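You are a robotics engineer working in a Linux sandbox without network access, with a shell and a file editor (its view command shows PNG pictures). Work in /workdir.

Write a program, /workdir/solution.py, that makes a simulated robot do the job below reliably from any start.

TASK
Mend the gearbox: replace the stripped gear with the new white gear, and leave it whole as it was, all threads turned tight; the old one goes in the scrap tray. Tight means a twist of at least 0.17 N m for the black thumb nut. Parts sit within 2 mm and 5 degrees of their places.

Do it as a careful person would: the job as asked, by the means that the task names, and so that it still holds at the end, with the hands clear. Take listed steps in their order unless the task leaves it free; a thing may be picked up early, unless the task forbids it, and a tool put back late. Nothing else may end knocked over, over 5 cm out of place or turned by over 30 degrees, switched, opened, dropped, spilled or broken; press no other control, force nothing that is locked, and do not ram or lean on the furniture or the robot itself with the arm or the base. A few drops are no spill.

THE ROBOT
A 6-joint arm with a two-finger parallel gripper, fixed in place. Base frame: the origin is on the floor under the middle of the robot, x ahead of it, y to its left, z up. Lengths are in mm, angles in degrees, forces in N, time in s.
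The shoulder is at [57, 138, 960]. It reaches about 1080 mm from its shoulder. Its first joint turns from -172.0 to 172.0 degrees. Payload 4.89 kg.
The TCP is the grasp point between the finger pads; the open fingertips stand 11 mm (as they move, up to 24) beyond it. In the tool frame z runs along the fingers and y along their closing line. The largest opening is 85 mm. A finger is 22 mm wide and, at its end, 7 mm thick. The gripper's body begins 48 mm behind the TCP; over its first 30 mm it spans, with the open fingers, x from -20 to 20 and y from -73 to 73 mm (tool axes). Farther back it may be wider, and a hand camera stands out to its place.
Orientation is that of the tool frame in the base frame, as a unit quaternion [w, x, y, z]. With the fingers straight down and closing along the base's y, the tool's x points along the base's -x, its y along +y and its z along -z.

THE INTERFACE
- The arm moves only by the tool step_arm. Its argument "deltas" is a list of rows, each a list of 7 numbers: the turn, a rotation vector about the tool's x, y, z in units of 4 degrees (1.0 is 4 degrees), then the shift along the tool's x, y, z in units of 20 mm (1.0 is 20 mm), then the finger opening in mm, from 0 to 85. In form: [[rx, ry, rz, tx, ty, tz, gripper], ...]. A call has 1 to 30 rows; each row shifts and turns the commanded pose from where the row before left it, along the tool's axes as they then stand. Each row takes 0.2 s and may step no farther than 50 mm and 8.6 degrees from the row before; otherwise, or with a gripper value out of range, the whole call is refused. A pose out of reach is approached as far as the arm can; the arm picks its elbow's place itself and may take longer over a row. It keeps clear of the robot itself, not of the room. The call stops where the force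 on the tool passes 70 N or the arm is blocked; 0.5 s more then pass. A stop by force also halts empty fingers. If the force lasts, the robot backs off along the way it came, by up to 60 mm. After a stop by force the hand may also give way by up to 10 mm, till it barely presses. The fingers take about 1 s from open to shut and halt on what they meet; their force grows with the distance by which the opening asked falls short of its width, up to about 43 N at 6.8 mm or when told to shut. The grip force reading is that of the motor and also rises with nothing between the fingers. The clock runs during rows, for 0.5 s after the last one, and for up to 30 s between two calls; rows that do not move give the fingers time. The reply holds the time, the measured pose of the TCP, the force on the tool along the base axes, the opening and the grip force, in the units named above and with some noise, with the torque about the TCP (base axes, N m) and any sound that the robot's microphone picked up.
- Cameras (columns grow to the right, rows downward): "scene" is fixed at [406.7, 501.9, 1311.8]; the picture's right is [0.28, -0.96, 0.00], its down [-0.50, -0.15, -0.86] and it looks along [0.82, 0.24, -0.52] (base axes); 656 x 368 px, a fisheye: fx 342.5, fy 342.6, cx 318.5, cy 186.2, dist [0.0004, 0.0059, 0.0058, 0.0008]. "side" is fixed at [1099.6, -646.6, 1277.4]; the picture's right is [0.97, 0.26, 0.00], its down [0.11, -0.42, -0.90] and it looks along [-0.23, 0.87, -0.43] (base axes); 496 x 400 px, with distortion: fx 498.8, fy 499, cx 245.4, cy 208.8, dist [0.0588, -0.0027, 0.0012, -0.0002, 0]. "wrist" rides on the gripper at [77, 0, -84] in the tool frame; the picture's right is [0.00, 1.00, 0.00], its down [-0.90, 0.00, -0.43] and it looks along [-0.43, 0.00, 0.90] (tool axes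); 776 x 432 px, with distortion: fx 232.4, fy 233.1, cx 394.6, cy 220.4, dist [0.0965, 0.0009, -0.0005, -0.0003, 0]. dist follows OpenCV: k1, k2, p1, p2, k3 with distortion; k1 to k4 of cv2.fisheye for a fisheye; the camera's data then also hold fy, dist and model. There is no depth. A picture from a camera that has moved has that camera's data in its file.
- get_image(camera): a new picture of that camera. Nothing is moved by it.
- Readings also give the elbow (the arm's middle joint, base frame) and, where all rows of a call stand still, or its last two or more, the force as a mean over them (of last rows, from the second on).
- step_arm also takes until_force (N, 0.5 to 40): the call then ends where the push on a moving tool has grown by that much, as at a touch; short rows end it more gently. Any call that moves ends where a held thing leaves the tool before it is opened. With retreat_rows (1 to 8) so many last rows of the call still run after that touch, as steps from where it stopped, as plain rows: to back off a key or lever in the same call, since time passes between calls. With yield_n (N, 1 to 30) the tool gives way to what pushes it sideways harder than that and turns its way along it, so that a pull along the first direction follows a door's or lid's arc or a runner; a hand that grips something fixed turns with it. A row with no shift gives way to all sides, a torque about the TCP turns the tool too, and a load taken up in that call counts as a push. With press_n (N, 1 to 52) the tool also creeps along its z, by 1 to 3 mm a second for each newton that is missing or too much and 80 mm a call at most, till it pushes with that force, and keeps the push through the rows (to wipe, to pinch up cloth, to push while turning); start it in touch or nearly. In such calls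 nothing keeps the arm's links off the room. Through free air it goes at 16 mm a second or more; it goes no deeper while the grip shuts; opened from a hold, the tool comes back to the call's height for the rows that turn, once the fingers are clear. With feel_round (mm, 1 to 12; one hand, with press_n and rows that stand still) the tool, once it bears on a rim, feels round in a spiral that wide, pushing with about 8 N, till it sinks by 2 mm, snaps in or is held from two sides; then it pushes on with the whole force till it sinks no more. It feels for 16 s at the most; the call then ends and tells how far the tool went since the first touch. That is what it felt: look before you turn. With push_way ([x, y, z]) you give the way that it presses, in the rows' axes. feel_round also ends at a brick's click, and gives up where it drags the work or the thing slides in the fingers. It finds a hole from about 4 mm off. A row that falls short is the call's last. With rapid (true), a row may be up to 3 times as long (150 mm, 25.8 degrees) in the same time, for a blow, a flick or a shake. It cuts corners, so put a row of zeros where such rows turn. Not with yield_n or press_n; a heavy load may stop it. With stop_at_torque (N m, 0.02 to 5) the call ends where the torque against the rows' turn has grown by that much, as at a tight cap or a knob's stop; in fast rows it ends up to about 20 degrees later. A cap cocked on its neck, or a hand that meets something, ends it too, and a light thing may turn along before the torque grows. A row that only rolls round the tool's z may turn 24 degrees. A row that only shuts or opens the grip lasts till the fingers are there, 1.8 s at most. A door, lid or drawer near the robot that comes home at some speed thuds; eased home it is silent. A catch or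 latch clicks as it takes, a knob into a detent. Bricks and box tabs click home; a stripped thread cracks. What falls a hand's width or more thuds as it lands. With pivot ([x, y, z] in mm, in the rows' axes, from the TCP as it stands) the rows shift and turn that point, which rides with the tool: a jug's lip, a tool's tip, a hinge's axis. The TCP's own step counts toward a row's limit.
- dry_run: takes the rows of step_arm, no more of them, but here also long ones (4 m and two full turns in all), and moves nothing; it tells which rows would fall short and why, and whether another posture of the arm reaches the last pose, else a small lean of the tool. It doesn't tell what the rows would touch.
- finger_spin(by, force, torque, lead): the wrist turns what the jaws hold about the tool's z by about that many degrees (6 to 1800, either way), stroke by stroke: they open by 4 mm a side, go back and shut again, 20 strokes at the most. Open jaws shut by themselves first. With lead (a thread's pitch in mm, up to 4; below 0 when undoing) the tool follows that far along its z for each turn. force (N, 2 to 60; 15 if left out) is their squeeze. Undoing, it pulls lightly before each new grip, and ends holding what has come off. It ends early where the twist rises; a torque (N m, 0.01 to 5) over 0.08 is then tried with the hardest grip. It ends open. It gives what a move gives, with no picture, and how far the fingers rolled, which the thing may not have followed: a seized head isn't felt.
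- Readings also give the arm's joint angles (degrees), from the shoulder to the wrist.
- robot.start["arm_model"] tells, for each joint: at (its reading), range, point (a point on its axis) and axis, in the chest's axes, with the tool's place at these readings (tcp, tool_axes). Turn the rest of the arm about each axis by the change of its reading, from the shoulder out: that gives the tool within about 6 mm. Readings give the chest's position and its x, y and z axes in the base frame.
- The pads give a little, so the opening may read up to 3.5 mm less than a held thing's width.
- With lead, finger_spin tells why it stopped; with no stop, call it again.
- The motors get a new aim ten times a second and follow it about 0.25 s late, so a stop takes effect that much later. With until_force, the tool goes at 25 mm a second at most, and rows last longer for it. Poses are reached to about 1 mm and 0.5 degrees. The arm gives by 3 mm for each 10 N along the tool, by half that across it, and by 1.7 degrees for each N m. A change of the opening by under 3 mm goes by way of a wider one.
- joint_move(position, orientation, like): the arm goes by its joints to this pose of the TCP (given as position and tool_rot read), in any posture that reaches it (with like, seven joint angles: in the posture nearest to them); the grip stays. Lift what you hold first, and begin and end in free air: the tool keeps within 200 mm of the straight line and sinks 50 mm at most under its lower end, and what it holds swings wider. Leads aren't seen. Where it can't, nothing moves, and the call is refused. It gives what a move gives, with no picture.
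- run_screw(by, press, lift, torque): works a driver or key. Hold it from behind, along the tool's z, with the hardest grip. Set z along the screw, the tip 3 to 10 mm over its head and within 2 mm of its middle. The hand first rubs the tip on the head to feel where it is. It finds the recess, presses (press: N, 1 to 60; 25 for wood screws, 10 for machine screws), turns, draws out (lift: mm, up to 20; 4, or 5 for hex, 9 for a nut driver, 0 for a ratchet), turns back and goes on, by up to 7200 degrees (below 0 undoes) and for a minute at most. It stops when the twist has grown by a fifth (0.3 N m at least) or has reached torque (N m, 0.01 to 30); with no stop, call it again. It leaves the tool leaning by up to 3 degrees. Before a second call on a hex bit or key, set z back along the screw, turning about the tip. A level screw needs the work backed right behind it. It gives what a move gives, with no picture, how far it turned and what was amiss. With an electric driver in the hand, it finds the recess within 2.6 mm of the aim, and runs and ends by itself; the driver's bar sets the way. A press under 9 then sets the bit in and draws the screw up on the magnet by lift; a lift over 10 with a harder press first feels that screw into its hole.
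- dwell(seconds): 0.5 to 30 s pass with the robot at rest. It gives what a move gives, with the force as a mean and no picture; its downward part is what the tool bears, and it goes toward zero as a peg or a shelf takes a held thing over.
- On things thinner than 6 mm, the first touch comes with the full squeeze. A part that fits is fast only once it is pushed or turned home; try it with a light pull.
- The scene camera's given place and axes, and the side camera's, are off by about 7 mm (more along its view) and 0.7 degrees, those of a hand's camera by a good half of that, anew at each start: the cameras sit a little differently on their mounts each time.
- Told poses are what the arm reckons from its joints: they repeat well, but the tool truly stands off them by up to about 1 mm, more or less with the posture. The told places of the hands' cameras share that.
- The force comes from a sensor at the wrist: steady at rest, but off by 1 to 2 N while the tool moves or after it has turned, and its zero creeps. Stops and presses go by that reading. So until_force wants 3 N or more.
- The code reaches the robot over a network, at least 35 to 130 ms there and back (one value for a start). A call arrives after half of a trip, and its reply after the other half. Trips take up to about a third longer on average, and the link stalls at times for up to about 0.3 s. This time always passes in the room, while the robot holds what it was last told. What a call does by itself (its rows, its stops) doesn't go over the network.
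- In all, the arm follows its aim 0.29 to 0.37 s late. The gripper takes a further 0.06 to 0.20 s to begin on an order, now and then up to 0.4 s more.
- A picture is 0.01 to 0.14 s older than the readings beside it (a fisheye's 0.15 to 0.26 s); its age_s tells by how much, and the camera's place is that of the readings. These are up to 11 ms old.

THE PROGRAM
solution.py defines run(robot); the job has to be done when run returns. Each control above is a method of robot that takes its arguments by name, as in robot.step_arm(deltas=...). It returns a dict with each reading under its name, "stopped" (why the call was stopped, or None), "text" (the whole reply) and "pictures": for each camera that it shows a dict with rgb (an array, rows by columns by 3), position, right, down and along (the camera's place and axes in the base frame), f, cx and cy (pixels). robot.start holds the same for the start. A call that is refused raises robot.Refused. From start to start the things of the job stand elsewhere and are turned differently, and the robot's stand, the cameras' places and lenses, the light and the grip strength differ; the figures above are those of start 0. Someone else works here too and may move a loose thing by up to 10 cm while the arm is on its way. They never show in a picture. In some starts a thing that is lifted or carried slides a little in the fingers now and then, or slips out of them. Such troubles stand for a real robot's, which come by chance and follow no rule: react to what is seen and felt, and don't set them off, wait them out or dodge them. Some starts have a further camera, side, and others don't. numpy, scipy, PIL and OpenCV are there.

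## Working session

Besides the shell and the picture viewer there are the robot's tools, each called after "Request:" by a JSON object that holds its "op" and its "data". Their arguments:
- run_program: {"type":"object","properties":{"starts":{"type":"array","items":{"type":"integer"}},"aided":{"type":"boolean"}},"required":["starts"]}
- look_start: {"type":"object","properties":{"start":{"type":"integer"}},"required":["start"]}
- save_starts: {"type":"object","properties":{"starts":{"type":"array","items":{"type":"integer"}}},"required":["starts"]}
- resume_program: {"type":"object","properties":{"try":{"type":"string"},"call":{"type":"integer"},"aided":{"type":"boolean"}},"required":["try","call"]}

Start 0 reads:
time_s: 0.0
position: [541.0, 146.7, 1010.9]
tool_rot: [0.0, -0.001, 1.0, 0.002]
contact_force: [0.0, 0.0, 0.0]
ft_torque: [0.0, 0.0, 0.0]
opening: 85.2
grasp_force: 0.1
joint angles: [1.4, 2.0, 0.0, 107.6, 109.7, 89.8, 1.3]
elbow: [75.1, 7.1, 1385.0]
chest position: [-0.0, 0.1, 959.9]
chest axes: [[1.0, 0.0004, 0.0], [-0.0004, 1.0, 0.0], [0.0, 0.0, 1.0]]
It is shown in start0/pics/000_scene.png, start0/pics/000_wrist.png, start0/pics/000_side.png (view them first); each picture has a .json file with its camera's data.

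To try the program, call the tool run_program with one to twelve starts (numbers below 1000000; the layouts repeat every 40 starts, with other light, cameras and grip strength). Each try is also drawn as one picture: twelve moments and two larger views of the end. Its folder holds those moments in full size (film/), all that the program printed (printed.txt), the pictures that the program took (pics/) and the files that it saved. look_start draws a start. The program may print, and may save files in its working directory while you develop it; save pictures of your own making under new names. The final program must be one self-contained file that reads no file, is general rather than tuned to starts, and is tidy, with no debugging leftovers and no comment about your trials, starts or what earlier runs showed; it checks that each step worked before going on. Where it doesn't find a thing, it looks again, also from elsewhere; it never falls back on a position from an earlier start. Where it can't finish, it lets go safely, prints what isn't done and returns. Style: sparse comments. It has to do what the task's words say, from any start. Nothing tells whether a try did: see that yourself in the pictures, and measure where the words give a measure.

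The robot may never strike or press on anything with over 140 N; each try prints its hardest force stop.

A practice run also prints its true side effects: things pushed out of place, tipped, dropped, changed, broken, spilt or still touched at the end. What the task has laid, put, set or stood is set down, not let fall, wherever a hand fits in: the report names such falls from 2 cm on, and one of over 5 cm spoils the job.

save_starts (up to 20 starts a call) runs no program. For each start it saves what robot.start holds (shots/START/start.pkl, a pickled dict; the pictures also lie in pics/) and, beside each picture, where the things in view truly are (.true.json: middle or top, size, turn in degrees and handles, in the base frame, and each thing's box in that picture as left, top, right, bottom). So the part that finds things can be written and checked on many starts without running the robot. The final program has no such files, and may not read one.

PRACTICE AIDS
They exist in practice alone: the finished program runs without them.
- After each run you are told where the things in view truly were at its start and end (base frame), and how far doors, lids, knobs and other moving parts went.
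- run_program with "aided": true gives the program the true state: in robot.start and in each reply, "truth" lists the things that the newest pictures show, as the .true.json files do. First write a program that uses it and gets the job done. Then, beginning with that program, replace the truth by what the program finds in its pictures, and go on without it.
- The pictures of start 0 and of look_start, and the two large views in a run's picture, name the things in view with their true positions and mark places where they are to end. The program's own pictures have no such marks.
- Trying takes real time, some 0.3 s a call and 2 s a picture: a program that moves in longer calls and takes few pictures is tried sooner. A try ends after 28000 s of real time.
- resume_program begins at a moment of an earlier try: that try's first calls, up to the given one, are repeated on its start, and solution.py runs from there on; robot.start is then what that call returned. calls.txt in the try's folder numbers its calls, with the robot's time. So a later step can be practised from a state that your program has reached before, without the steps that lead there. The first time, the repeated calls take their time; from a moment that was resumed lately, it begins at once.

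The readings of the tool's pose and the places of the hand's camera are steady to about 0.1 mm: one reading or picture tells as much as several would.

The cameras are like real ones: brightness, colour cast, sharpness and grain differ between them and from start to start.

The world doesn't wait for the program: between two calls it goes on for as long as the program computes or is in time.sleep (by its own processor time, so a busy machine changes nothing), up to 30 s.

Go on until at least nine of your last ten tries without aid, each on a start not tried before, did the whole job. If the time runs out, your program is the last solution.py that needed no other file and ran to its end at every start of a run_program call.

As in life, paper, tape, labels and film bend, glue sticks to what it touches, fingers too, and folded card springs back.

```bash
cd /workdir; ls -laR . | head -50; cat start0/pics/*.json; nproc; python3 -c "import cv2,scipy,numpy;print(cv2.__version__,scipy.__version__,numpy.__version__)"
```

```text
.:
total 16
drwxr-xr-x  4 agent agent 4096 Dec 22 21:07 .
drwxr-xr-x 22 root  root  4096 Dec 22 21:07 ..
drwxr-xr-x  2 agent agent 4096 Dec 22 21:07 pics
drwxr-xr-x  3 agent agent 4096 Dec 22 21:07 start0

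./pics:
total 8
drwxr-xr-x 2 agent agent 4096 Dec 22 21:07 .
drwxr-xr-x 4 agent agent 4096 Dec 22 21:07 ..

./start0:
total 12
drwxr-xr-x 3 agent agent 4096 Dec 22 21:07 .
drwxr-xr-x 4 agent agent 4096 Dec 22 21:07 ..
drwxr-xr-x 2 agent agent 4096 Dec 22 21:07 pics

./start0/pics:
total 1180
drwxr-xr-x 2 agent agent   4096 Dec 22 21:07 .
drwxr-xr-x 3 agent agent   4096 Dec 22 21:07 ..
-rw-r--r-- 1 agent agent    269 Jan  1  1970 000_scene.json
-rw-r--r-- 1 agent agent 394678 Jan  1  1970 000_scene.png
-rw-r--r-- 1 agent agent    274 Jan  1  1970 000_side.json
-rw-r--r-- 1 agent agent 311062 Jan  1  1970 000_side.png
-rw-r--r-- 1 agent agent    268 Jan  1  1970 000_wrist.json
-rw-r--r-- 1 agent agent 477791 Jan  1  1970 000_wrist.png
{"position": [406.7, 501.9, 1311.8], "right": [0.2812, -0.9597, 0.0], "down": [-0.4962, -0.1454, -0.856], "along": [0.8214, 0.2407, -0.517], "f": 342.5, "cx": 318.5, "cy": 186.2, "fy": 342.6, "dist": [0.0004, 0.0059, 0.0058, 0.0008], "model": "fisheye", "age_s": 0.219}{"position": [1099.6, -646.6, 1277.4], "right": [0.966, 0.2587, 0.0], "down": [0.1124, -0.4199, -0.9006], "along": [-0.233, 0.8699, -0.4347], "f": 498.8, "cx": 245.4, "cy": 208.8, "fy": 499.0, "dist": [0.0588, -0.0027, 0.0012, -0.0002, 0], "model": "radial", "age_s": 0.057}{"position": [464.0, 145.0, 1095.1], "right": [-0.0021, 1.0, 0.0033], "down": [0.9028, 0.0005, 0.43], "along": [0.43, 0.0038, -0.9028], "f": 232.4, "cx": 394.6, "cy": 220.4, "fy": 233.1, "dist": [0.0965, 0.0009, -0.0005, -0.0003, 0], "model": "radial", "age_s": 0.038}2
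4.12.0 1.16.1 2.3.5
```

View /workdir/start0/pics/000_scene.png

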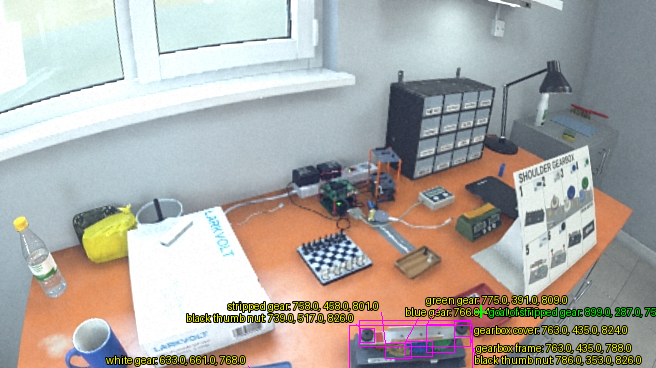

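View /workdir/start0/pics/000_wrist.png

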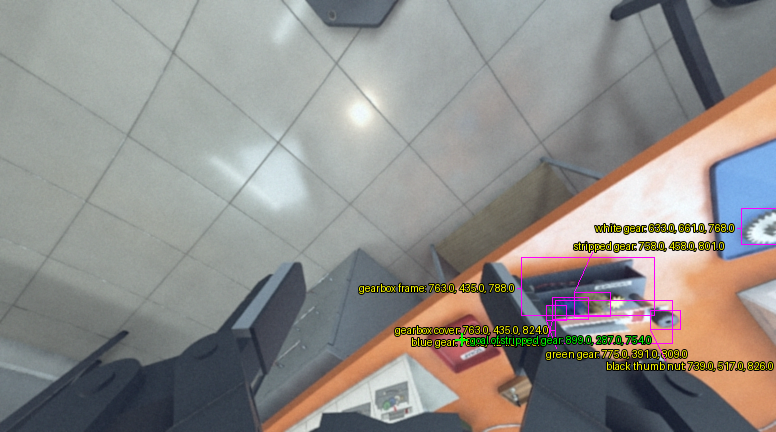

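View /workdir/start0/pics/000_side.png

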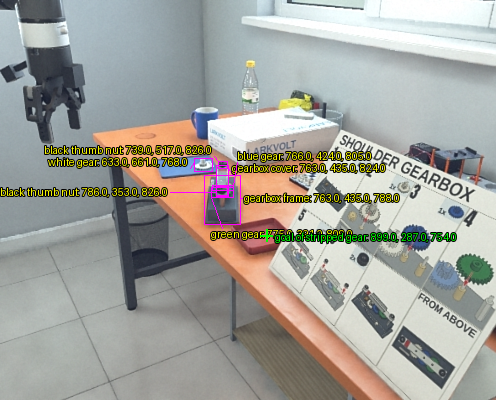

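Request:
{"op": "save_starts", "data": {"starts": [0,1,2,3,4,5,6,7,8,9,10,11,12,13,14,15,16,17,18,19]}}

```text
shots/0: start.pkl, pics/000_scene.true.json, pics/000_wrist.true.json, pics/000_side.true.json
shots/1: start.pkl, pics/000_scene.true.json, pics/000_wrist.true.json, pics/000_side.true.json
shots/2: start.pkl, pics/000_scene.true.json, pics/000_wrist.true.json, pics/000_side.true.json
shots/3: start.pkl, pics/000_scene.true.json, pics/000_wrist.true.json, pics/000_side.true.json
shots/4: start.pkl, pics/000_scene.true.json, pics/000_wrist.true.json, pics/000_side.true.json
shots/5: start.pkl, pics/000_scene.true.json, pics/000_wrist.true.json, pics/000_side.true.json
shots/6: start.pkl, pics/000_scene.true.json, pics/000_wrist.true.json, pics/000_side.true.json
shots/7: start.pkl, pics/000_scene.true.json, pics/000_wrist.true.json, pics/000_side.true.json
shots/8: start.pkl, pics/000_scene.true.json, pics/000_wrist.true.json, pics/000_side.true.json
shots/9: start.pkl, pics/000_scene.true.json, pics/000_wrist.true.json, pics/000_side.true.json
shots/10: start.pkl, pics/000_scene.true.json, pics/000_wrist.true.json, pics/000_side.true.json
shots/11: start.pkl, pics/000_scene.true.json, pics/000_wrist.true.json, pics/000_side.true.json
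shots/12: start.pkl, pics/000_scene.true.json, pics/000_wrist.true.json, pics/000_side.true.json
shots/13: start.pkl, pics/000_scene.true.json, pics/000_wrist.true.json, pics/000_side.true.json
shots/14: start.pkl, pics/000_scene.true.json, pics/000_wrist.true.json, pics/000_side.true.json
shots/15: start.pkl, pics/000_scene.true.json, pics/000_wrist.true.json, pics/000_side.true.json
shots/16: start.pkl, pics/000_scene.true.json, pics/000_wrist.true.json, pics/000_side.true.json
shots/17: start.pkl, pics/000_scene.true.json, pics/000_wrist.true.json, pics/000_side.true.json
shots/18: start.pkl, pics/000_scene.true.json, pics/000_wrist.true.json, pics/000_side.true.json
shots/19: start.pkl, pics/000_scene.true.json, pics/000_wrist.true.json, pics/000_side.true.json
```

Request:
{"op": "look_start", "data": {"start": 1}}

```text
time_s: 0.0
position: [249.9, 397.0, 1042.4]
tool_rot: [0.0, -0.001, 1.0, 0.0]
contact_force: [0.0, 0.0, 0.0]
ft_torque: [0.0, 0.0, 0.0]
opening: 85.1
grasp_force: 0.0
joint angles: [46.7, -8.2, 0.0, 112.4, 104.2, 90.0, 46.6]
elbow: [13.0, -39.0, 1381.1]
chest position: [-0.1, 0.1, 960.1]
chest axes: [[1.0, 0.0004, 0.0], [-0.0004, 1.0, 0.0], [0.0, 0.0, 1.0]]
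pictures: runs/002_start1/pics/000_scene.png, runs/002_start1/pics/000_wrist.png, runs/002_start1/pics/000_side.png
```

Request:
{"op": "save_starts", "data": {"starts": [20,21,22,23,24,25,26,27,28,29,30,31,32,33,34,35,36,37,38,39]}}

```text
shots/20: start.pkl, pics/000_scene.true.json, pics/000_wrist.true.json, pics/000_side.true.json
shots/21: start.pkl, pics/000_scene.true.json, pics/000_wrist.true.json, pics/000_side.true.json
shots/22: start.pkl, pics/000_scene.true.json, pics/000_wrist.true.json, pics/000_side.true.json
shots/23: start.pkl, pics/000_scene.true.json, pics/000_wrist.true.json, pics/000_side.true.json
shots/24: start.pkl, pics/000_scene.true.json, pics/000_wrist.true.json, pics/000_side.true.json
shots/25: start.pkl, pics/000_scene.true.json, pics/000_wrist.true.json, pics/000_side.true.json
shots/26: start.pkl, pics/000_scene.true.json, pics/000_wrist.true.json, pics/000_side.true.json
shots/27: start.pkl, pics/000_scene.true.json, pics/000_wrist.true.json, pics/000_side.true.json
shots/28: start.pkl, pics/000_scene.true.json, pics/000_wrist.true.json, pics/000_side.true.json
shots/29: start.pkl, pics/000_scene.true.json, pics/000_wrist.true.json, pics/000_side.true.json
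shots/30: start.pkl, pics/000_scene.true.json, pics/000_wrist.true.json, pics/000_side.true.json
shots/31: start.pkl, pics/000_scene.true.json, pics/000_wrist.true.json, pics/000_side.true.json
shots/32: start.pkl, pics/000_scene.true.json, pics/000_wrist.true.json, pics/000_side.true.json
shots/33: start.pkl, pics/000_scene.true.json, pics/000_wrist.true.json, pics/000_side.true.json
shots/34: start.pkl, pics/000_scene.true.json, pics/000_wrist.true.json, pics/000_side.true.json
shots/35: start.pkl, pics/000_scene.true.json, pics/000_wrist.true.json, pics/000_side.true.json
shots/36: start.pkl, pics/000_scene.true.json, pics/000_wrist.true.json, pics/000_side.true.json
shots/37: start.pkl, pics/000_scene.true.json, pics/000_wrist.true.json, pics/000_side.true.json
shots/38: start.pkl, pics/000_scene.true.json, pics/000_wrist.true.json, pics/000_side.true.json
shots/39: start.pkl, pics/000_scene.true.json, pics/000_wrist.true.json, pics/000_side.true.json
```

```bash
cd /workdir; ls shots/0 shots/0/pics; cat shots/0/pics/000_wrist.true.json; echo; python3 -c "
import pickle
s=pickle.load(open('shots/0/start.pkl','rb'))
for k,v in s.items():
    if k=='pictures':
        for c,p in v.items(): print(c,{a:(b if a!='rgb' else b.shape) for a,b in p.items()})
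    else: print(k,repr(v))
"
```

```text
shots/0:
pics
start.pkl

shots/0/pics:
000_scene.json
000_scene.png
000_scene.true.json
000_side.json
000_side.png
000_side.true.json
000_wrist.json
000_wrist.png
000_wrist.true.json
{"time_s": 0.0, "things": [{"name": "gearbox frame", "centre": [763.0, 435.0, 788.0], "size": [216.0, 80.0, 76.0], "yaw": -74.0, "tilt": 0, "foot_top_z": [750.0, 826.0], "box": [521, 257, 654, 315]}, {"name": "gearbox cover", "centre": [763.0, 435.0, 824.0], "size": [192.0, 26.0, 14.0], "yaw": -74.0, "tilt": 0, "foot_top_z": [817.0, 831.0], "box": [555, 300, 672, 343]}, {"name": "white gear", "centre": [633.0, 661.0, 768.0], "size": [51.0, 51.0, 29.0], "yaw": -3.0, "tilt": 0, "foot_top_z": [754.0, 783.0], "box": [741, 208, 816, 244]}, {"name": "blue gear", "centre": [766.0, 424.0, 805.0], "size": [51.0, 51.0, 21.0], "yaw": -74.0, "tilt": 0, "foot_top_z": [795.0, 816.0], "box": [552, 297, 588, 319]}, {"name": "green gear", "centre": [775.0, 391.0, 809.0], "size": [51.0, 51.0, 13.0], "yaw": -74.0, "tilt": 0, "foot_top_z": [803.0, 816.0], "box": [546, 305, 566, 320]}, {"name": "black thumb nut", "centre": [739.0, 517.0, 826.0], "size": [24.0, 24.0, 13.0], "yaw": -74.0, "tilt": 0, "foot_top_z": [820.0, 833.0], "box": [650, 310, 680, 329]}, {"name": "black thumb nut", "centre": [786.0, 353.0, 826.0], "size": [24.0, 24.0, 13.0], "yaw": -74.0, "tilt": 0, "foot_top_z": [820.0, 833.0]}, {"name": "stripped gear", "centre": [758.0, 458.0, 801.0], "size": [51.0, 47.0, 29.0], "yaw": -74.0, "tilt": 0, "foot_top_z": [787.0, 816.0], "box": [574, 292, 610, 316]}, {"name": "tray scrap", "top": [899.0, 287.0, 754.0], "size": [104.0, 104.0], "yaw": -52.0}]}
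stopped None
text 'time_s: 0.0\nposition: [541.0, 146.7, 1010.9]\ntool_rot: [0.0, -0.001, 1.0, 0.002]\ncontact_force: [0.0, 0.0, 0.0]\nft_torque: [0.0, 0.0, 0.0]\nopening: 85.2\ngrasp_force: 0.1\njoint angles: [1.4, 2.0, 0.0, 107.6, 109.7, 89.8, 1.3]\nelbow: [75.1, 7.1, 1385.0]\nchest position: [-0.0, 0.1, 959.9]\nchest axes: [[1.0, 0.0004, 0.0], [-0.0004, 1.0, 0.0], [0.0, 0.0, 1.0]]'
time_s 0.0
position [541.0, 146.7, 1010.9]
tool_rot [0.0, -0.001, 1.0, 0.002]
contact_force [0.0, 0.0, 0.0]
ft_torque [0.0, 0.0, 0.0]
opening 85.2
grasp_force 0.1
joint angles [1.4, 2.0, 0.0, 107.6, 109.7, 89.8, 1.3]
elbow [75.1, 7.1, 1385.0]
chest position [-0.0, 0.1, 959.9]
chest axes [[1.0, 0.0004, 0.0], [-0.0004, 1.0, 0.0], [0.0, 0.0, 1.0]]
scene {'position': array([ 406.7,  501.9, 1311.8]), 'right': array([ 0.2812, -0.9597,  0.    ]), 'down': array([-0.4962, -0.1454, -0.856 ]), 'along': array([ 0.8214,  0.2407, -0.517 ]), 'f': 342.5, 'cx': 318.5, 'cy': 186.2, 'fy': 342.6, 'dist': array([0.0004, 0.0059, 0.0058, 0.0008]), 'model': 'fisheye', 'age_s': 0.219, 'rgb': (368, 656, 3)}
wrist {'position': array([ 464. ,  145. , 1095.1]), 'right': array([-0.0021,  1.    ,  0.0033]), 'down': array([9.028e-01, 5.000e-04, 4.300e-01]), 'along': array([ 0.43  ,  0.0038, -0.9028]), 'f': 232.4, 'cx': 394.6, 'cy': 220.4, 'fy': 233.1, 'dist': array([ 0.0965,  0.0009, -0.0005, -0.0003,  0.    ]), 'model': 'radial', 'age_s': 0.038, 'rgb': (432, 776, 3)}
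side {'position': array([1099.6, -646.6, 1277.4]), 'right': array([0.966 , 0.2587, 0.    ]), 'down': array([ 0.1124, -0.4199, -0.9006]), 'along': array([-0.233 ,  0.8699, -0.4347]), 'f': 498.8, 'cx': 245.4, 'cy': 208.8, 'fy': 499.0, 'dist': array([ 0.0588, -0.0027,  0.0012, -0.0002,  0.    ]), 'model': 'radial', 'age_s': 0.057, 'rgb': (400, 496, 3)}
arm_model {'at': [1.36, 2.01, 0.0, 107.62, 109.68, 89.85, 1.31], 'range': [[-170.0, 170.0], [-95.0, 112.0], [0.0, 0.0], [2.0, 164.0], [-66.0, 273.0], [-170.0, 170.0], [-175.0, 175.0]], 'point': [[60.0, 0.0, 0.0], [56.7, 138.0, 0.0], [56.7, 138.0, 0.0], [74.7, 7.4, 424.7], [443.9, 16.1, 293.1], [440.9, 143.1, 293.1], [540.9, 145.7, 193.2]], 'axis': [[0.0, 0.0, 1.0], [-0.0237, 0.9997, 0.0], [0.0, 0.0, 0.0], [-0.0237, 0.9997, 0.0], [0.0237, -0.9997, 0.0], [-0.9997, -0.0237, -0.0009], [0.0008, 0.0027, -1.0]], 'slides': [False, False, False, False, False, False, False], 'tcp': [541.0, 146.1, 51.1], 'tool_axes': [[-1.0, -0.0008, -0.0008], [-0.0008, 1.0, 0.0027], [0.0008, 0.0027, -1.0]]}
```

```bash
cd /workdir; cat > tr.py <<'E'
import json,glob,pickle,numpy as np
def things(i):
    out={}
    for f in sorted(glob.glob(f'shots/{i}/pics/*.true.json')):
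        for t in json.load(open(f))['things']:
            c=t.get('centre',t.get('top'))
            out[(t['name'],tuple(c))]=t
    return list(out.values())
if __name__=='__main__':
  for i in range(40):
    s=pickle.load(open(f'shots/{i}/start.pkl','rb'))
    print(i,s['position'],s['joint angles'],s['chest position'],list(s['pictures']),[p['rgb'].shape[:2] for p in s['pictures'].values()], s['pictures']['wrist']['f'])
    if i<8:
      for t in sorted(things(i),key=lambda t:t['name']):
        print('    ',t['name'],t.get('centre',t.get('top')),t['size'],t['yaw'],t.get('foot_top_z'))
E
python3 tr.py
```

```text
0 [541.0, 146.7, 1010.9] [1.4, 2.0, 0.0, 107.6, 109.7, 89.8, 1.3] [-0.0, 0.1, 959.9] ['scene', 'wrist', 'side'] [(368, 656), (432, 776), (400, 496)] 232.4
     black thumb nut [739.0, 517.0, 826.0] [24.0, 24.0, 13.0] -74.0 [820.0, 833.0]
     black thumb nut [786.0, 353.0, 826.0] [24.0, 24.0, 13.0] -74.0 [820.0, 833.0]
     blue gear [766.0, 424.0, 805.0] [51.0, 51.0, 21.0] -74.0 [795.0, 816.0]
     gearbox cover [763.0, 435.0, 824.0] [192.0, 26.0, 14.0] -74.0 [817.0, 831.0]
     gearbox frame [763.0, 435.0, 788.0] [216.0, 80.0, 76.0] -74.0 [750.0, 826.0]
     green gear [775.0, 391.0, 809.0] [51.0, 51.0, 13.0] -74.0 [803.0, 816.0]
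     stripped gear [758.0, 458.0, 801.0] [51.0, 47.0, 29.0] -74.0 [787.0, 816.0]
     tray scrap [899.0, 287.0, 754.0] [104.0, 104.0] -52.0 None
     white gear [633.0, 661.0, 768.0] [51.0, 51.0, 29.0] -3.0 [754.0, 783.0]
1 [249.9, 397.0, 1042.4] [46.7, -8.2, 0.0, 112.4, 104.2, 90.0, 46.6] [-0.1, 0.1, 960.1] ['scene', 'wrist', 'side'] [(368, 656), (432, 776), (400, 496)] 232.4
     black thumb nut [590.0, 492.0, 826.0] [24.0, 24.0, 13.0] -70.0 [820.0, 833.0]
     black thumb nut [648.0, 332.0, 826.0] [24.0, 24.0, 13.0] -70.0 [820.0, 833.0]
     blue gear [623.0, 401.0, 805.0] [51.0, 51.0, 21.0] -70.0 [795.0, 816.0]
     gearbox cover [619.0, 412.0, 824.0] [192.0, 26.0, 14.0] -70.0 [817.0, 831.0]
     gearbox frame [619.0, 412.0, 788.0] [216.0, 80.0, 76.0] -70.0 [750.0, 826.0]
     green gear [635.0, 369.0, 809.0] [51.0, 51.0, 13.0] -70.0 [803.0, 816.0]
     spares tray [480.0, 602.0, 754.0] [150.0, 170.0, 8.0] -27.0 [750.0, 758.0]
     stripped gear [613.0, 434.0, 801.0] [51.0, 47.0, 29.0] -70.0 [787.0, 816.0]
     tray scrap [789.0, 280.0, 754.0] [104.0, 104.0] -44.0 None
     white gear [518.0, 615.0, 768.0] [51.0, 51.0, 29.0] 33.0 [754.0, 783.0]
2 [485.8, 259.5, 1079.3] [15.8, -0.9, 0.0, 100.3, 99.5, 90.0, 15.7] [-0.4, -0.0, 960.1] ['scene', 'wrist', 'side'] [(368, 656), (432, 776), (400, 496)] 232.4
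     black thumb nut [730.0, 545.0, 826.0] [24.0, 24.0, 13.0] -61.0 [820.0, 833.0]
     black thumb nut [812.0, 395.0, 826.0] [24.0, 24.0, 13.0] -61.0 [820.0, 833.0]
     blue gear [776.0, 460.0, 805.0] [51.0, 51.0, 21.0] -61.0 [795.0, 816.0]
     gearbox cover [771.0, 470.0, 824.0] [192.0, 26.0, 14.0] -61.0 [817.0, 831.0]
     gearbox frame [771.0, 470.0, 788.0] [216.0, 80.0, 76.0] -61.0 [750.0, 826.0]
     green gear [793.0, 430.0, 809.0] [51.0, 51.0, 13.0] -61.0 [803.0, 816.0]
     scrap tray [774.0, 222.0, 760.0] [110.0, 110.0, 20.0] -47.0 [750.0, 770.0]
     stripped gear [762.0, 491.0, 801.0] [51.0, 47.0, 29.0] -61.0 [787.0, 816.0]
     tray scrap [774.0, 222.0, 754.0] [104.0, 104.0] -47.0 None
     white gear [591.0, 590.0, 768.0] [51.0, 51.0, 29.0] 117.0 [754.0, 783.0]
3 [580.0, -1.1, 1071.8] [-15.1, 2.3, 0.0, 98.1, 100.4, 90.0, -15.2] [0.1, 0.1, 960.1] ['scene', 'wrist', 'side'] [(368, 656), (432, 776), (400, 496)] 232.4
     black thumb nut [687.0, 505.0, 826.0] [24.0, 24.0, 13.0] -44.0 [820.0, 833.0]
     black thumb nut [809.0, 386.0, 826.0] [24.0, 24.0, 13.0] -44.0 [820.0, 833.0]
     blue gear [756.0, 438.0, 805.0] [51.0, 51.0, 21.0] -44.0 [795.0, 816.0]
     gearbox cover [748.0, 446.0, 824.0] [192.0, 26.0, 14.0] -44.0 [817.0, 831.0]
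     gearbox frame [748.0, 446.0, 788.0] [216.0, 80.0, 76.0] -44.0 [750.0, 826.0]
     green gear [781.0, 414.0, 809.0] [51.0, 51.0, 13.0] -44.0 [803.0, 816.0]
     stripped gear [733.0, 463.0, 801.0] [51.0, 47.0, 29.0] -44.0 [787.0, 816.0]
     tray scrap [837.0, 199.0, 754.0] [104.0, 104.0] -43.0 None
     white gear [567.0, 541.0, 768.0] [51.0, 51.0, 29.0] 28.0 [754.0, 783.0]
4 [375.1, 347.5, 1025.0] [31.2, -3.3, 0.0, 110.7, 107.4, 90.0, 31.2] [-0.0, -0.0, 960.0] ['scene', 'wrist', 'side'] [(368, 656), (432, 776), (400, 496)] 232.4
     black thumb nut [594.0, 494.0, 826.0] [24.0, 24.0, 13.0] -26.0 [820.0, 833.0]
     black thumb nut [747.0, 419.0, 826.0] [24.0, 24.0, 13.0] -26.0 [820.0, 833.0]
     blue gear [680.0, 451.0, 805.0] [51.0, 51.0, 21.0] -26.0 [795.0, 816.0]
     gearbox cover [670.0, 456.0, 824.0] [192.0, 26.0, 14.0] -26.0 [817.0, 831.0]
     gearbox frame [670.0, 456.0, 788.0] [216.0, 80.0, 76.0] -26.0 [750.0, 826.0]
     green gear [711.0, 436.0, 809.0] [51.0, 51.0, 13.0] -26.0 [803.0, 816.0]
     spares tray [461.0, 600.0, 754.0] [150.0, 170.0, 8.0] -55.0 [750.0, 758.0]
     stripped gear [651.0, 468.0, 801.0] [51.0, 47.0, 29.0] -26.0 [787.0, 816.0]
     tray scrap [792.0, 280.0, 754.0] [104.0, 104.0] -39.0 None
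     white gear [612.0, 330.0, 764.0] [51.0, 51.0, 29.0] 83.0 [750.0, 779.0]
5 [285.3, 373.4, 1059.5] [41.0, -9.4, 0.0, 110.9, 101.6, 90.0, 40.9] [-0.1, -0.0, 960.1] ['scene', 'wrist', 'side'] [(368, 656), (432, 776), (400, 496)] 232.4
     black thumb nut [706.0, 439.0, 826.0] [24.0, 24.0, 13.0] -66.0 [820.0, 833.0]
     black thumb nut [774.0, 283.0, 826.0] [24.0, 24.0, 13.0] -66.0 [820.0, 833.0]
     blue gear [744.0, 351.0, 805.0] [51.0, 51.0, 21.0] -66.0 [795.0, 816.0]
     gearbox cover [740.0, 361.0, 824.0] [192.0, 26.0, 14.0] -66.0 [817.0, 831.0]
     gearbox frame [740.0, 361.0, 788.0] [216.0, 80.0, 76.0] -66.0 [750.0, 826.0]
     green gear [758.0, 319.0, 809.0] [51.0, 51.0, 13.0] -66.0 [803.0, 816.0]
     stripped gear [732.0, 383.0, 801.0] [51.0, 47.0, 29.0] -66.0 [787.0, 816.0]
     tray scrap [920.0, 263.0, 754.0] [104.0, 104.0] -32.0 None
     white gear [760.0, 531.0, 764.0] [51.0, 51.0, 29.0] -85.0 [750.0, 779.0]
6 [590.4, -97.5, 1068.2] [-24.8, 5.1, 0.0, 95.6, 100.6, 90.0, -24.8] [-0.1, 0.0, 960.1] ['scene', 'wrist', 'side'] [(368, 656), (432, 776), (400, 496)] 232.4
     black thumb nut [705.0, 483.0, 826.0] [24.0, 24.0, 13.0] -101.0 [820.0, 833.0]
     black thumb nut [672.0, 316.0, 826.0] [24.0, 24.0, 13.0] -101.0 [820.0, 833.0]
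     blue gear [686.0, 388.0, 805.0] [51.0, 51.0, 21.0] -101.0 [795.0, 816.0]
     gearbox cover [688.0, 399.0, 824.0] [192.0, 26.0, 14.0] -101.0 [817.0, 831.0]
     gearbox frame [688.0, 399.0, 788.0] [216.0, 80.0, 76.0] -101.0 [750.0, 826.0]
     green gear [680.0, 354.0, 809.0] [51.0, 51.0, 13.0] -101.0 [803.0, 816.0]
     stripped gear [695.0, 422.0, 801.0] [51.0, 47.0, 29.0] -101.0 [787.0, 816.0]
     tray scrap [806.0, 252.0, 754.0] [104.0, 104.0] 19.0 None
     white gear [548.0, 595.0, 768.0] [51.0, 51.0, 29.0] 126.0 [754.0, 783.0]
7 [323.1, 502.1, 1083.5] [48.7, 8.5, 0.0, 89.6, 98.1, 90.0, 48.7] [0.0, -0.1, 959.9] ['scene', 'wrist', 'side'] [(368, 656), (432, 776), (400, 496)] 232.4
     black thumb nut [671.0, 564.0, 826.0] [24.0, 24.0, 13.0] -46.0 [820.0, 833.0]
     black thumb nut [789.0, 442.0, 826.0] [24.0, 24.0, 13.0] -46.0 [820.0, 833.0]
     blue gear [738.0, 495.0, 805.0] [51.0, 51.0, 21.0] -46.0 [795.0, 816.0]
     gearbox cover [730.0, 503.0, 824.0] [192.0, 26.0, 14.0] -46.0 [817.0, 831.0]
     gearbox frame [730.0, 503.0, 788.0] [216.0, 80.0, 76.0] -46.0 [750.0, 826.0]
     green gear [762.0, 470.0, 809.0] [51.0, 51.0, 13.0] -46.0 [803.0, 816.0]
     stripped gear [715.0, 521.0, 801.0] [51.0, 47.0, 29.0] -46.0 [787.0, 816.0]
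     tray scrap [894.0, 364.0, 754.0] [104.0, 104.0] -15.0 None
     white gear [555.0, 659.0, 768.0] [51.0, 51.0, 29.0] 139.0 [754.0, 783.0]
8 [576.9, 77.2, 1038.5] [-6.4, 3.7, 0.0, 101.7, 105.3, 90.0, -6.4] [-0.1, 0.0, 959.9] ['scene', 'wrist', 'side'] [(368, 656), (432, 776), (400, 496)] 232.4
9 [554.8, 76.4, 1048.6] [-6.7, 0.3, 0.0, 103.6, 103.9, 90.1, -6.8] [-0.1, -0.1, 960.1] ['scene', 'wrist', 'side'] [(368, 656), (432, 776), (400, 496)] 232.4
10 [559.4, -33.7, 1043.7] [-19.4, 0.4, 0.0, 104.2, 104.7, 90.0, -19.4] [-0.1, 0.1, 960.0] ['scene', 'wrist', 'side'] [(368, 656), (432, 776), (400, 496)] 232.4
11 [569.8, 20.9, 1044.7] [-12.9, 1.7, 0.0, 102.7, 104.4, 90.0, -12.9] [-0.1, 0.0, 959.9] ['scene', 'wrist', 'side'] [(368, 656), (432, 776), (400, 496)] 232.4
12 [349.4, 490.9, 1035.4] [45.9, 10.2, 0.0, 94.7, 104.9, 90.0, 45.9] [0.1, -0.2, 960.0] ['scene', 'wrist', 'side'] [(368, 656), (432, 776), (400, 496)] 232.4
13 [175.5, 577.5, 1042.4] [65.5, 12.5, 0.0, 90.8, 103.3, 89.9, 65.5] [-0.0, 0.2, 960.0] ['scene', 'wrist', 'side'] [(368, 656), (432, 776), (400, 496)] 232.4
14 [526.7, 165.8, 1106.2] [3.9, -1.8, 0.0, 97.2, 95.4, 90.0, 3.8] [0.0, -0.1, 960.0] ['scene', 'wrist', 'side'] [(368, 656), (432, 776), (400, 496)] 232.4
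15 [559.5, -33.9, 1054.2] [-19.4, 0.1, 0.0, 103.0, 103.1, 90.0, -19.4] [0.0, -0.1, 960.0] ['scene', 'wrist', 'side'] [(368, 656), (432, 776), (400, 496)] 232.4
16 [628.6, 78.0, 1022.4] [-5.7, 11.2, 0.0, 95.4, 106.6, 90.0, -5.7] [-0.0, 0.0, 959.9] ['scene', 'wrist', 'side'] [(368, 656), (432, 776), (400, 496)] 232.4
17 [413.8, 194.8, 1108.3] [9.5, -15.0, 0.0, 108.0, 93.0, 90.0, 9.5] [0.2, -0.2, 960.2] ['scene', 'wrist', 'side'] [(368, 656), (432, 776), (400, 496)] 232.4
18 [564.7, -105.1, 1022.7] [-26.9, 3.3, 0.0, 104.5, 107.8, 90.0, -26.8] [-0.1, 0.1, 960.1] ['scene', 'wrist', 'side'] [(368, 656), (432, 776), (400, 496)] 232.4
19 [343.0, 488.6, 1065.5] [46.2, 8.5, 0.0, 92.2, 100.8, 90.0, 46.2] [0.1, 0.1, 959.9] ['scene', 'wrist', 'side'] [(368, 656), (432, 776), (400, 496)] 232.4
20 [327.3, 366.3, 1006.6] [36.6, -4.8, 0.0, 114.9, 110.3, 90.0, 36.8] [0.0, 0.2, 960.0] ['scene', 'wrist', 'side'] [(368, 656), (432, 776), (400, 496)] 232.4
21 [213.9, 408.0, 1063.9] [51.4, -9.5, 0.0, 110.2, 100.7, 90.0, 51.5] [-0.0, -0.0, 959.9] ['scene', 'wrist', 'side'] [(368, 656), (432, 776), (400, 496)] 232.4
22 [256.4, 396.4, 1083.5] [46.0, -9.1, 0.0, 107.0, 98.0, 90.0, 46.0] [-0.1, 0.0, 959.9] ['scene', 'wrist', 'side'] [(368, 656), (432, 776), (400, 496)] 232.4
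23 [519.1, -99.1, 1071.0] [-28.8, -4.7, 0.0, 105.0, 100.2, 90.0, -28.7] [0.1, -0.0, 960.0] ['scene', 'wrist', 'side'] [(368, 656), (432, 776), (400, 496)] 232.4
24 [246.3, 493.4, 1082.7] [54.6, 3.1, 0.0, 95.7, 98.8, 90.0, 54.6] [0.1, -0.1, 960.0] ['scene', 'wrist', 'side'] [(368, 656), (432, 776), (400, 496)] 232.4
25 [449.1, 265.9, 1064.7] [17.8, -4.4, 0.0, 105.7, 101.3, 90.0, 17.8] [0.1, -0.0, 960.2] ['scene', 'wrist', 'side'] [(368, 656), (432, 776), (400, 496)] 232.4
26 [116.9, 427.1, 1101.9] [64.3, -11.0, 0.0, 105.9, 94.9, 90.0, 64.2] [-0.1, -0.1, 960.0] ['scene', 'wrist', 'side'] [(368, 656), (432, 776), (400, 496)] 232.4
27 [208.1, 417.9, 1076.7] [52.9, -8.7, 0.0, 107.7, 99.0, 90.1, 52.9] [0.1, 0.0, 959.9] ['scene', 'wrist', 'side'] [(368, 656), (432, 776), (400, 496)] 232.4
28 [523.8, 199.6, 1038.4] [7.9, 1.2, 0.0, 104.3, 105.5, 90.0, 7.9] [-0.1, 0.1, 960.0] ['scene', 'wrist', 'side'] [(368, 656), (432, 776), (400, 496)] 232.4
29 [539.8, 165.8, 1071.4] [3.7, 0.5, 0.0, 100.0, 100.6, 90.0, 3.8] [0.0, -0.0, 960.2] ['scene', 'wrist', 'side'] [(368, 656), (432, 776), (400, 496)] 232.4
30 [528.7, 186.0, 1049.8] [6.1, 0.7, 0.0, 103.0, 103.7, 89.7, 6.4] [-0.0, 0.0, 959.8] ['scene', 'wrist', 'side'] [(368, 656), (432, 776), (400, 496)] 232.4
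31 [538.1, 199.5, 1061.1] [7.7, 2.3, 0.0, 99.8, 102.1, 90.0, 7.6] [-0.1, -0.1, 959.9] ['scene', 'wrist', 'side'] [(368, 656), (432, 776), (400, 496)] 232.4
32 [591.6, 184.4, 1075.0] [5.3, 8.1, 0.0, 91.3, 99.3, 89.9, 5.5] [-0.2, -0.1, 959.9] ['scene', 'wrist', 'side'] [(368, 656), (432, 776), (400, 496)] 232.4
33 [518.5, 200.1, 1040.1] [8.1, 0.5, 0.0, 104.7, 105.2, 90.0, 8.0] [-0.0, 0.0, 959.8] ['scene', 'wrist', 'side'] [(368, 656), (432, 776), (400, 496)] 232.4
34 [400.6, 491.9, 1038.5] [42.3, 13.9, 0.0, 89.7, 103.6, 90.0, 42.3] [0.1, -0.2, 960.0] ['scene', 'wrist', 'side'] [(368, 656), (432, 776), (400, 496)] 232.4
35 [97.3, 435.4, 1082.8] [67.2, -9.8, 0.0, 107.7, 97.9, 90.0, 67.3] [0.0, 0.0, 959.9] ['scene', 'wrist', 'side'] [(368, 656), (432, 776), (400, 496)] 232.4
36 [193.6, 422.8, 1032.2] [54.9, -7.3, 0.0, 113.2, 105.9, 90.0, 54.9] [0.1, -0.1, 959.9] ['scene', 'wrist', 'side'] [(368, 656), (432, 776), (400, 496)] 232.4
37 [229.0, 389.5, 1049.4] [48.2, -10.7, 0.0, 113.4, 102.6, 90.1, 48.1] [0.1, -0.0, 960.2] ['scene', 'wrist', 'side'] [(368, 656), (432, 776), (400, 496)] 232.4
38 [282.4, 575.3, 1081.6] [56.3, 15.4, 0.0, 81.4, 96.8, 89.9, 56.5] [0.1, 0.1, 960.1] ['scene', 'wrist', 'side'] [(368, 656), (432, 776), (400, 496)] 232.4
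39 [530.0, 182.8, 1076.5] [5.9, 0.0, 0.0, 99.8, 99.8, 90.0, 5.9] [0.1, -0.1, 959.9] ['scene', 'wrist', 'side'] [(368, 656), (432, 776), (400, 496)] 232.4
```

```bash
cd /workdir; mkdir -p v; cat > mont.py <<'E'
import cv2,numpy as np,sys
def mont(files,out,cols,w,labels=None):
    ims=[]
    for k,f in enumerate(files):
        im=cv2.imread(f) if isinstance(f,str) else f
        im=cv2.resize(im,(w,int(im.shape[0]*w/im.shape[1])),interpolation=cv2.INTER_AREA if w<im.shape[1] else cv2.INTER_CUBIC)
        if labels: cv2.putText(im,str(labels[k]),(3,16),0,0.55,(0,0,255),2)
        ims.append(im)
    h=max(i.shape[0] for i in ims)
    rows=(len(ims)+cols-1)//cols
    M=np.zeros((rows*h,cols*w,3),np.uint8)
    for k,i in enumerate(ims):
        M[k//cols*h:k//cols*h+i.shape[0],k%cols*w:k%cols*w+w]=i
    cv2.imwrite(out,M)
if __name__=='__main__':
    mont([f'shots/{i}/pics/000_scene.png' for i in range(12)],'v/a.png',3,620,list(range(12)))
    mont([f'shots/{i}/pics/000_wrist.png' for i in range(12)],'v/b.png',3,620,list(range(12)))
E
python3 mont.py
```

```text
(no output)
```

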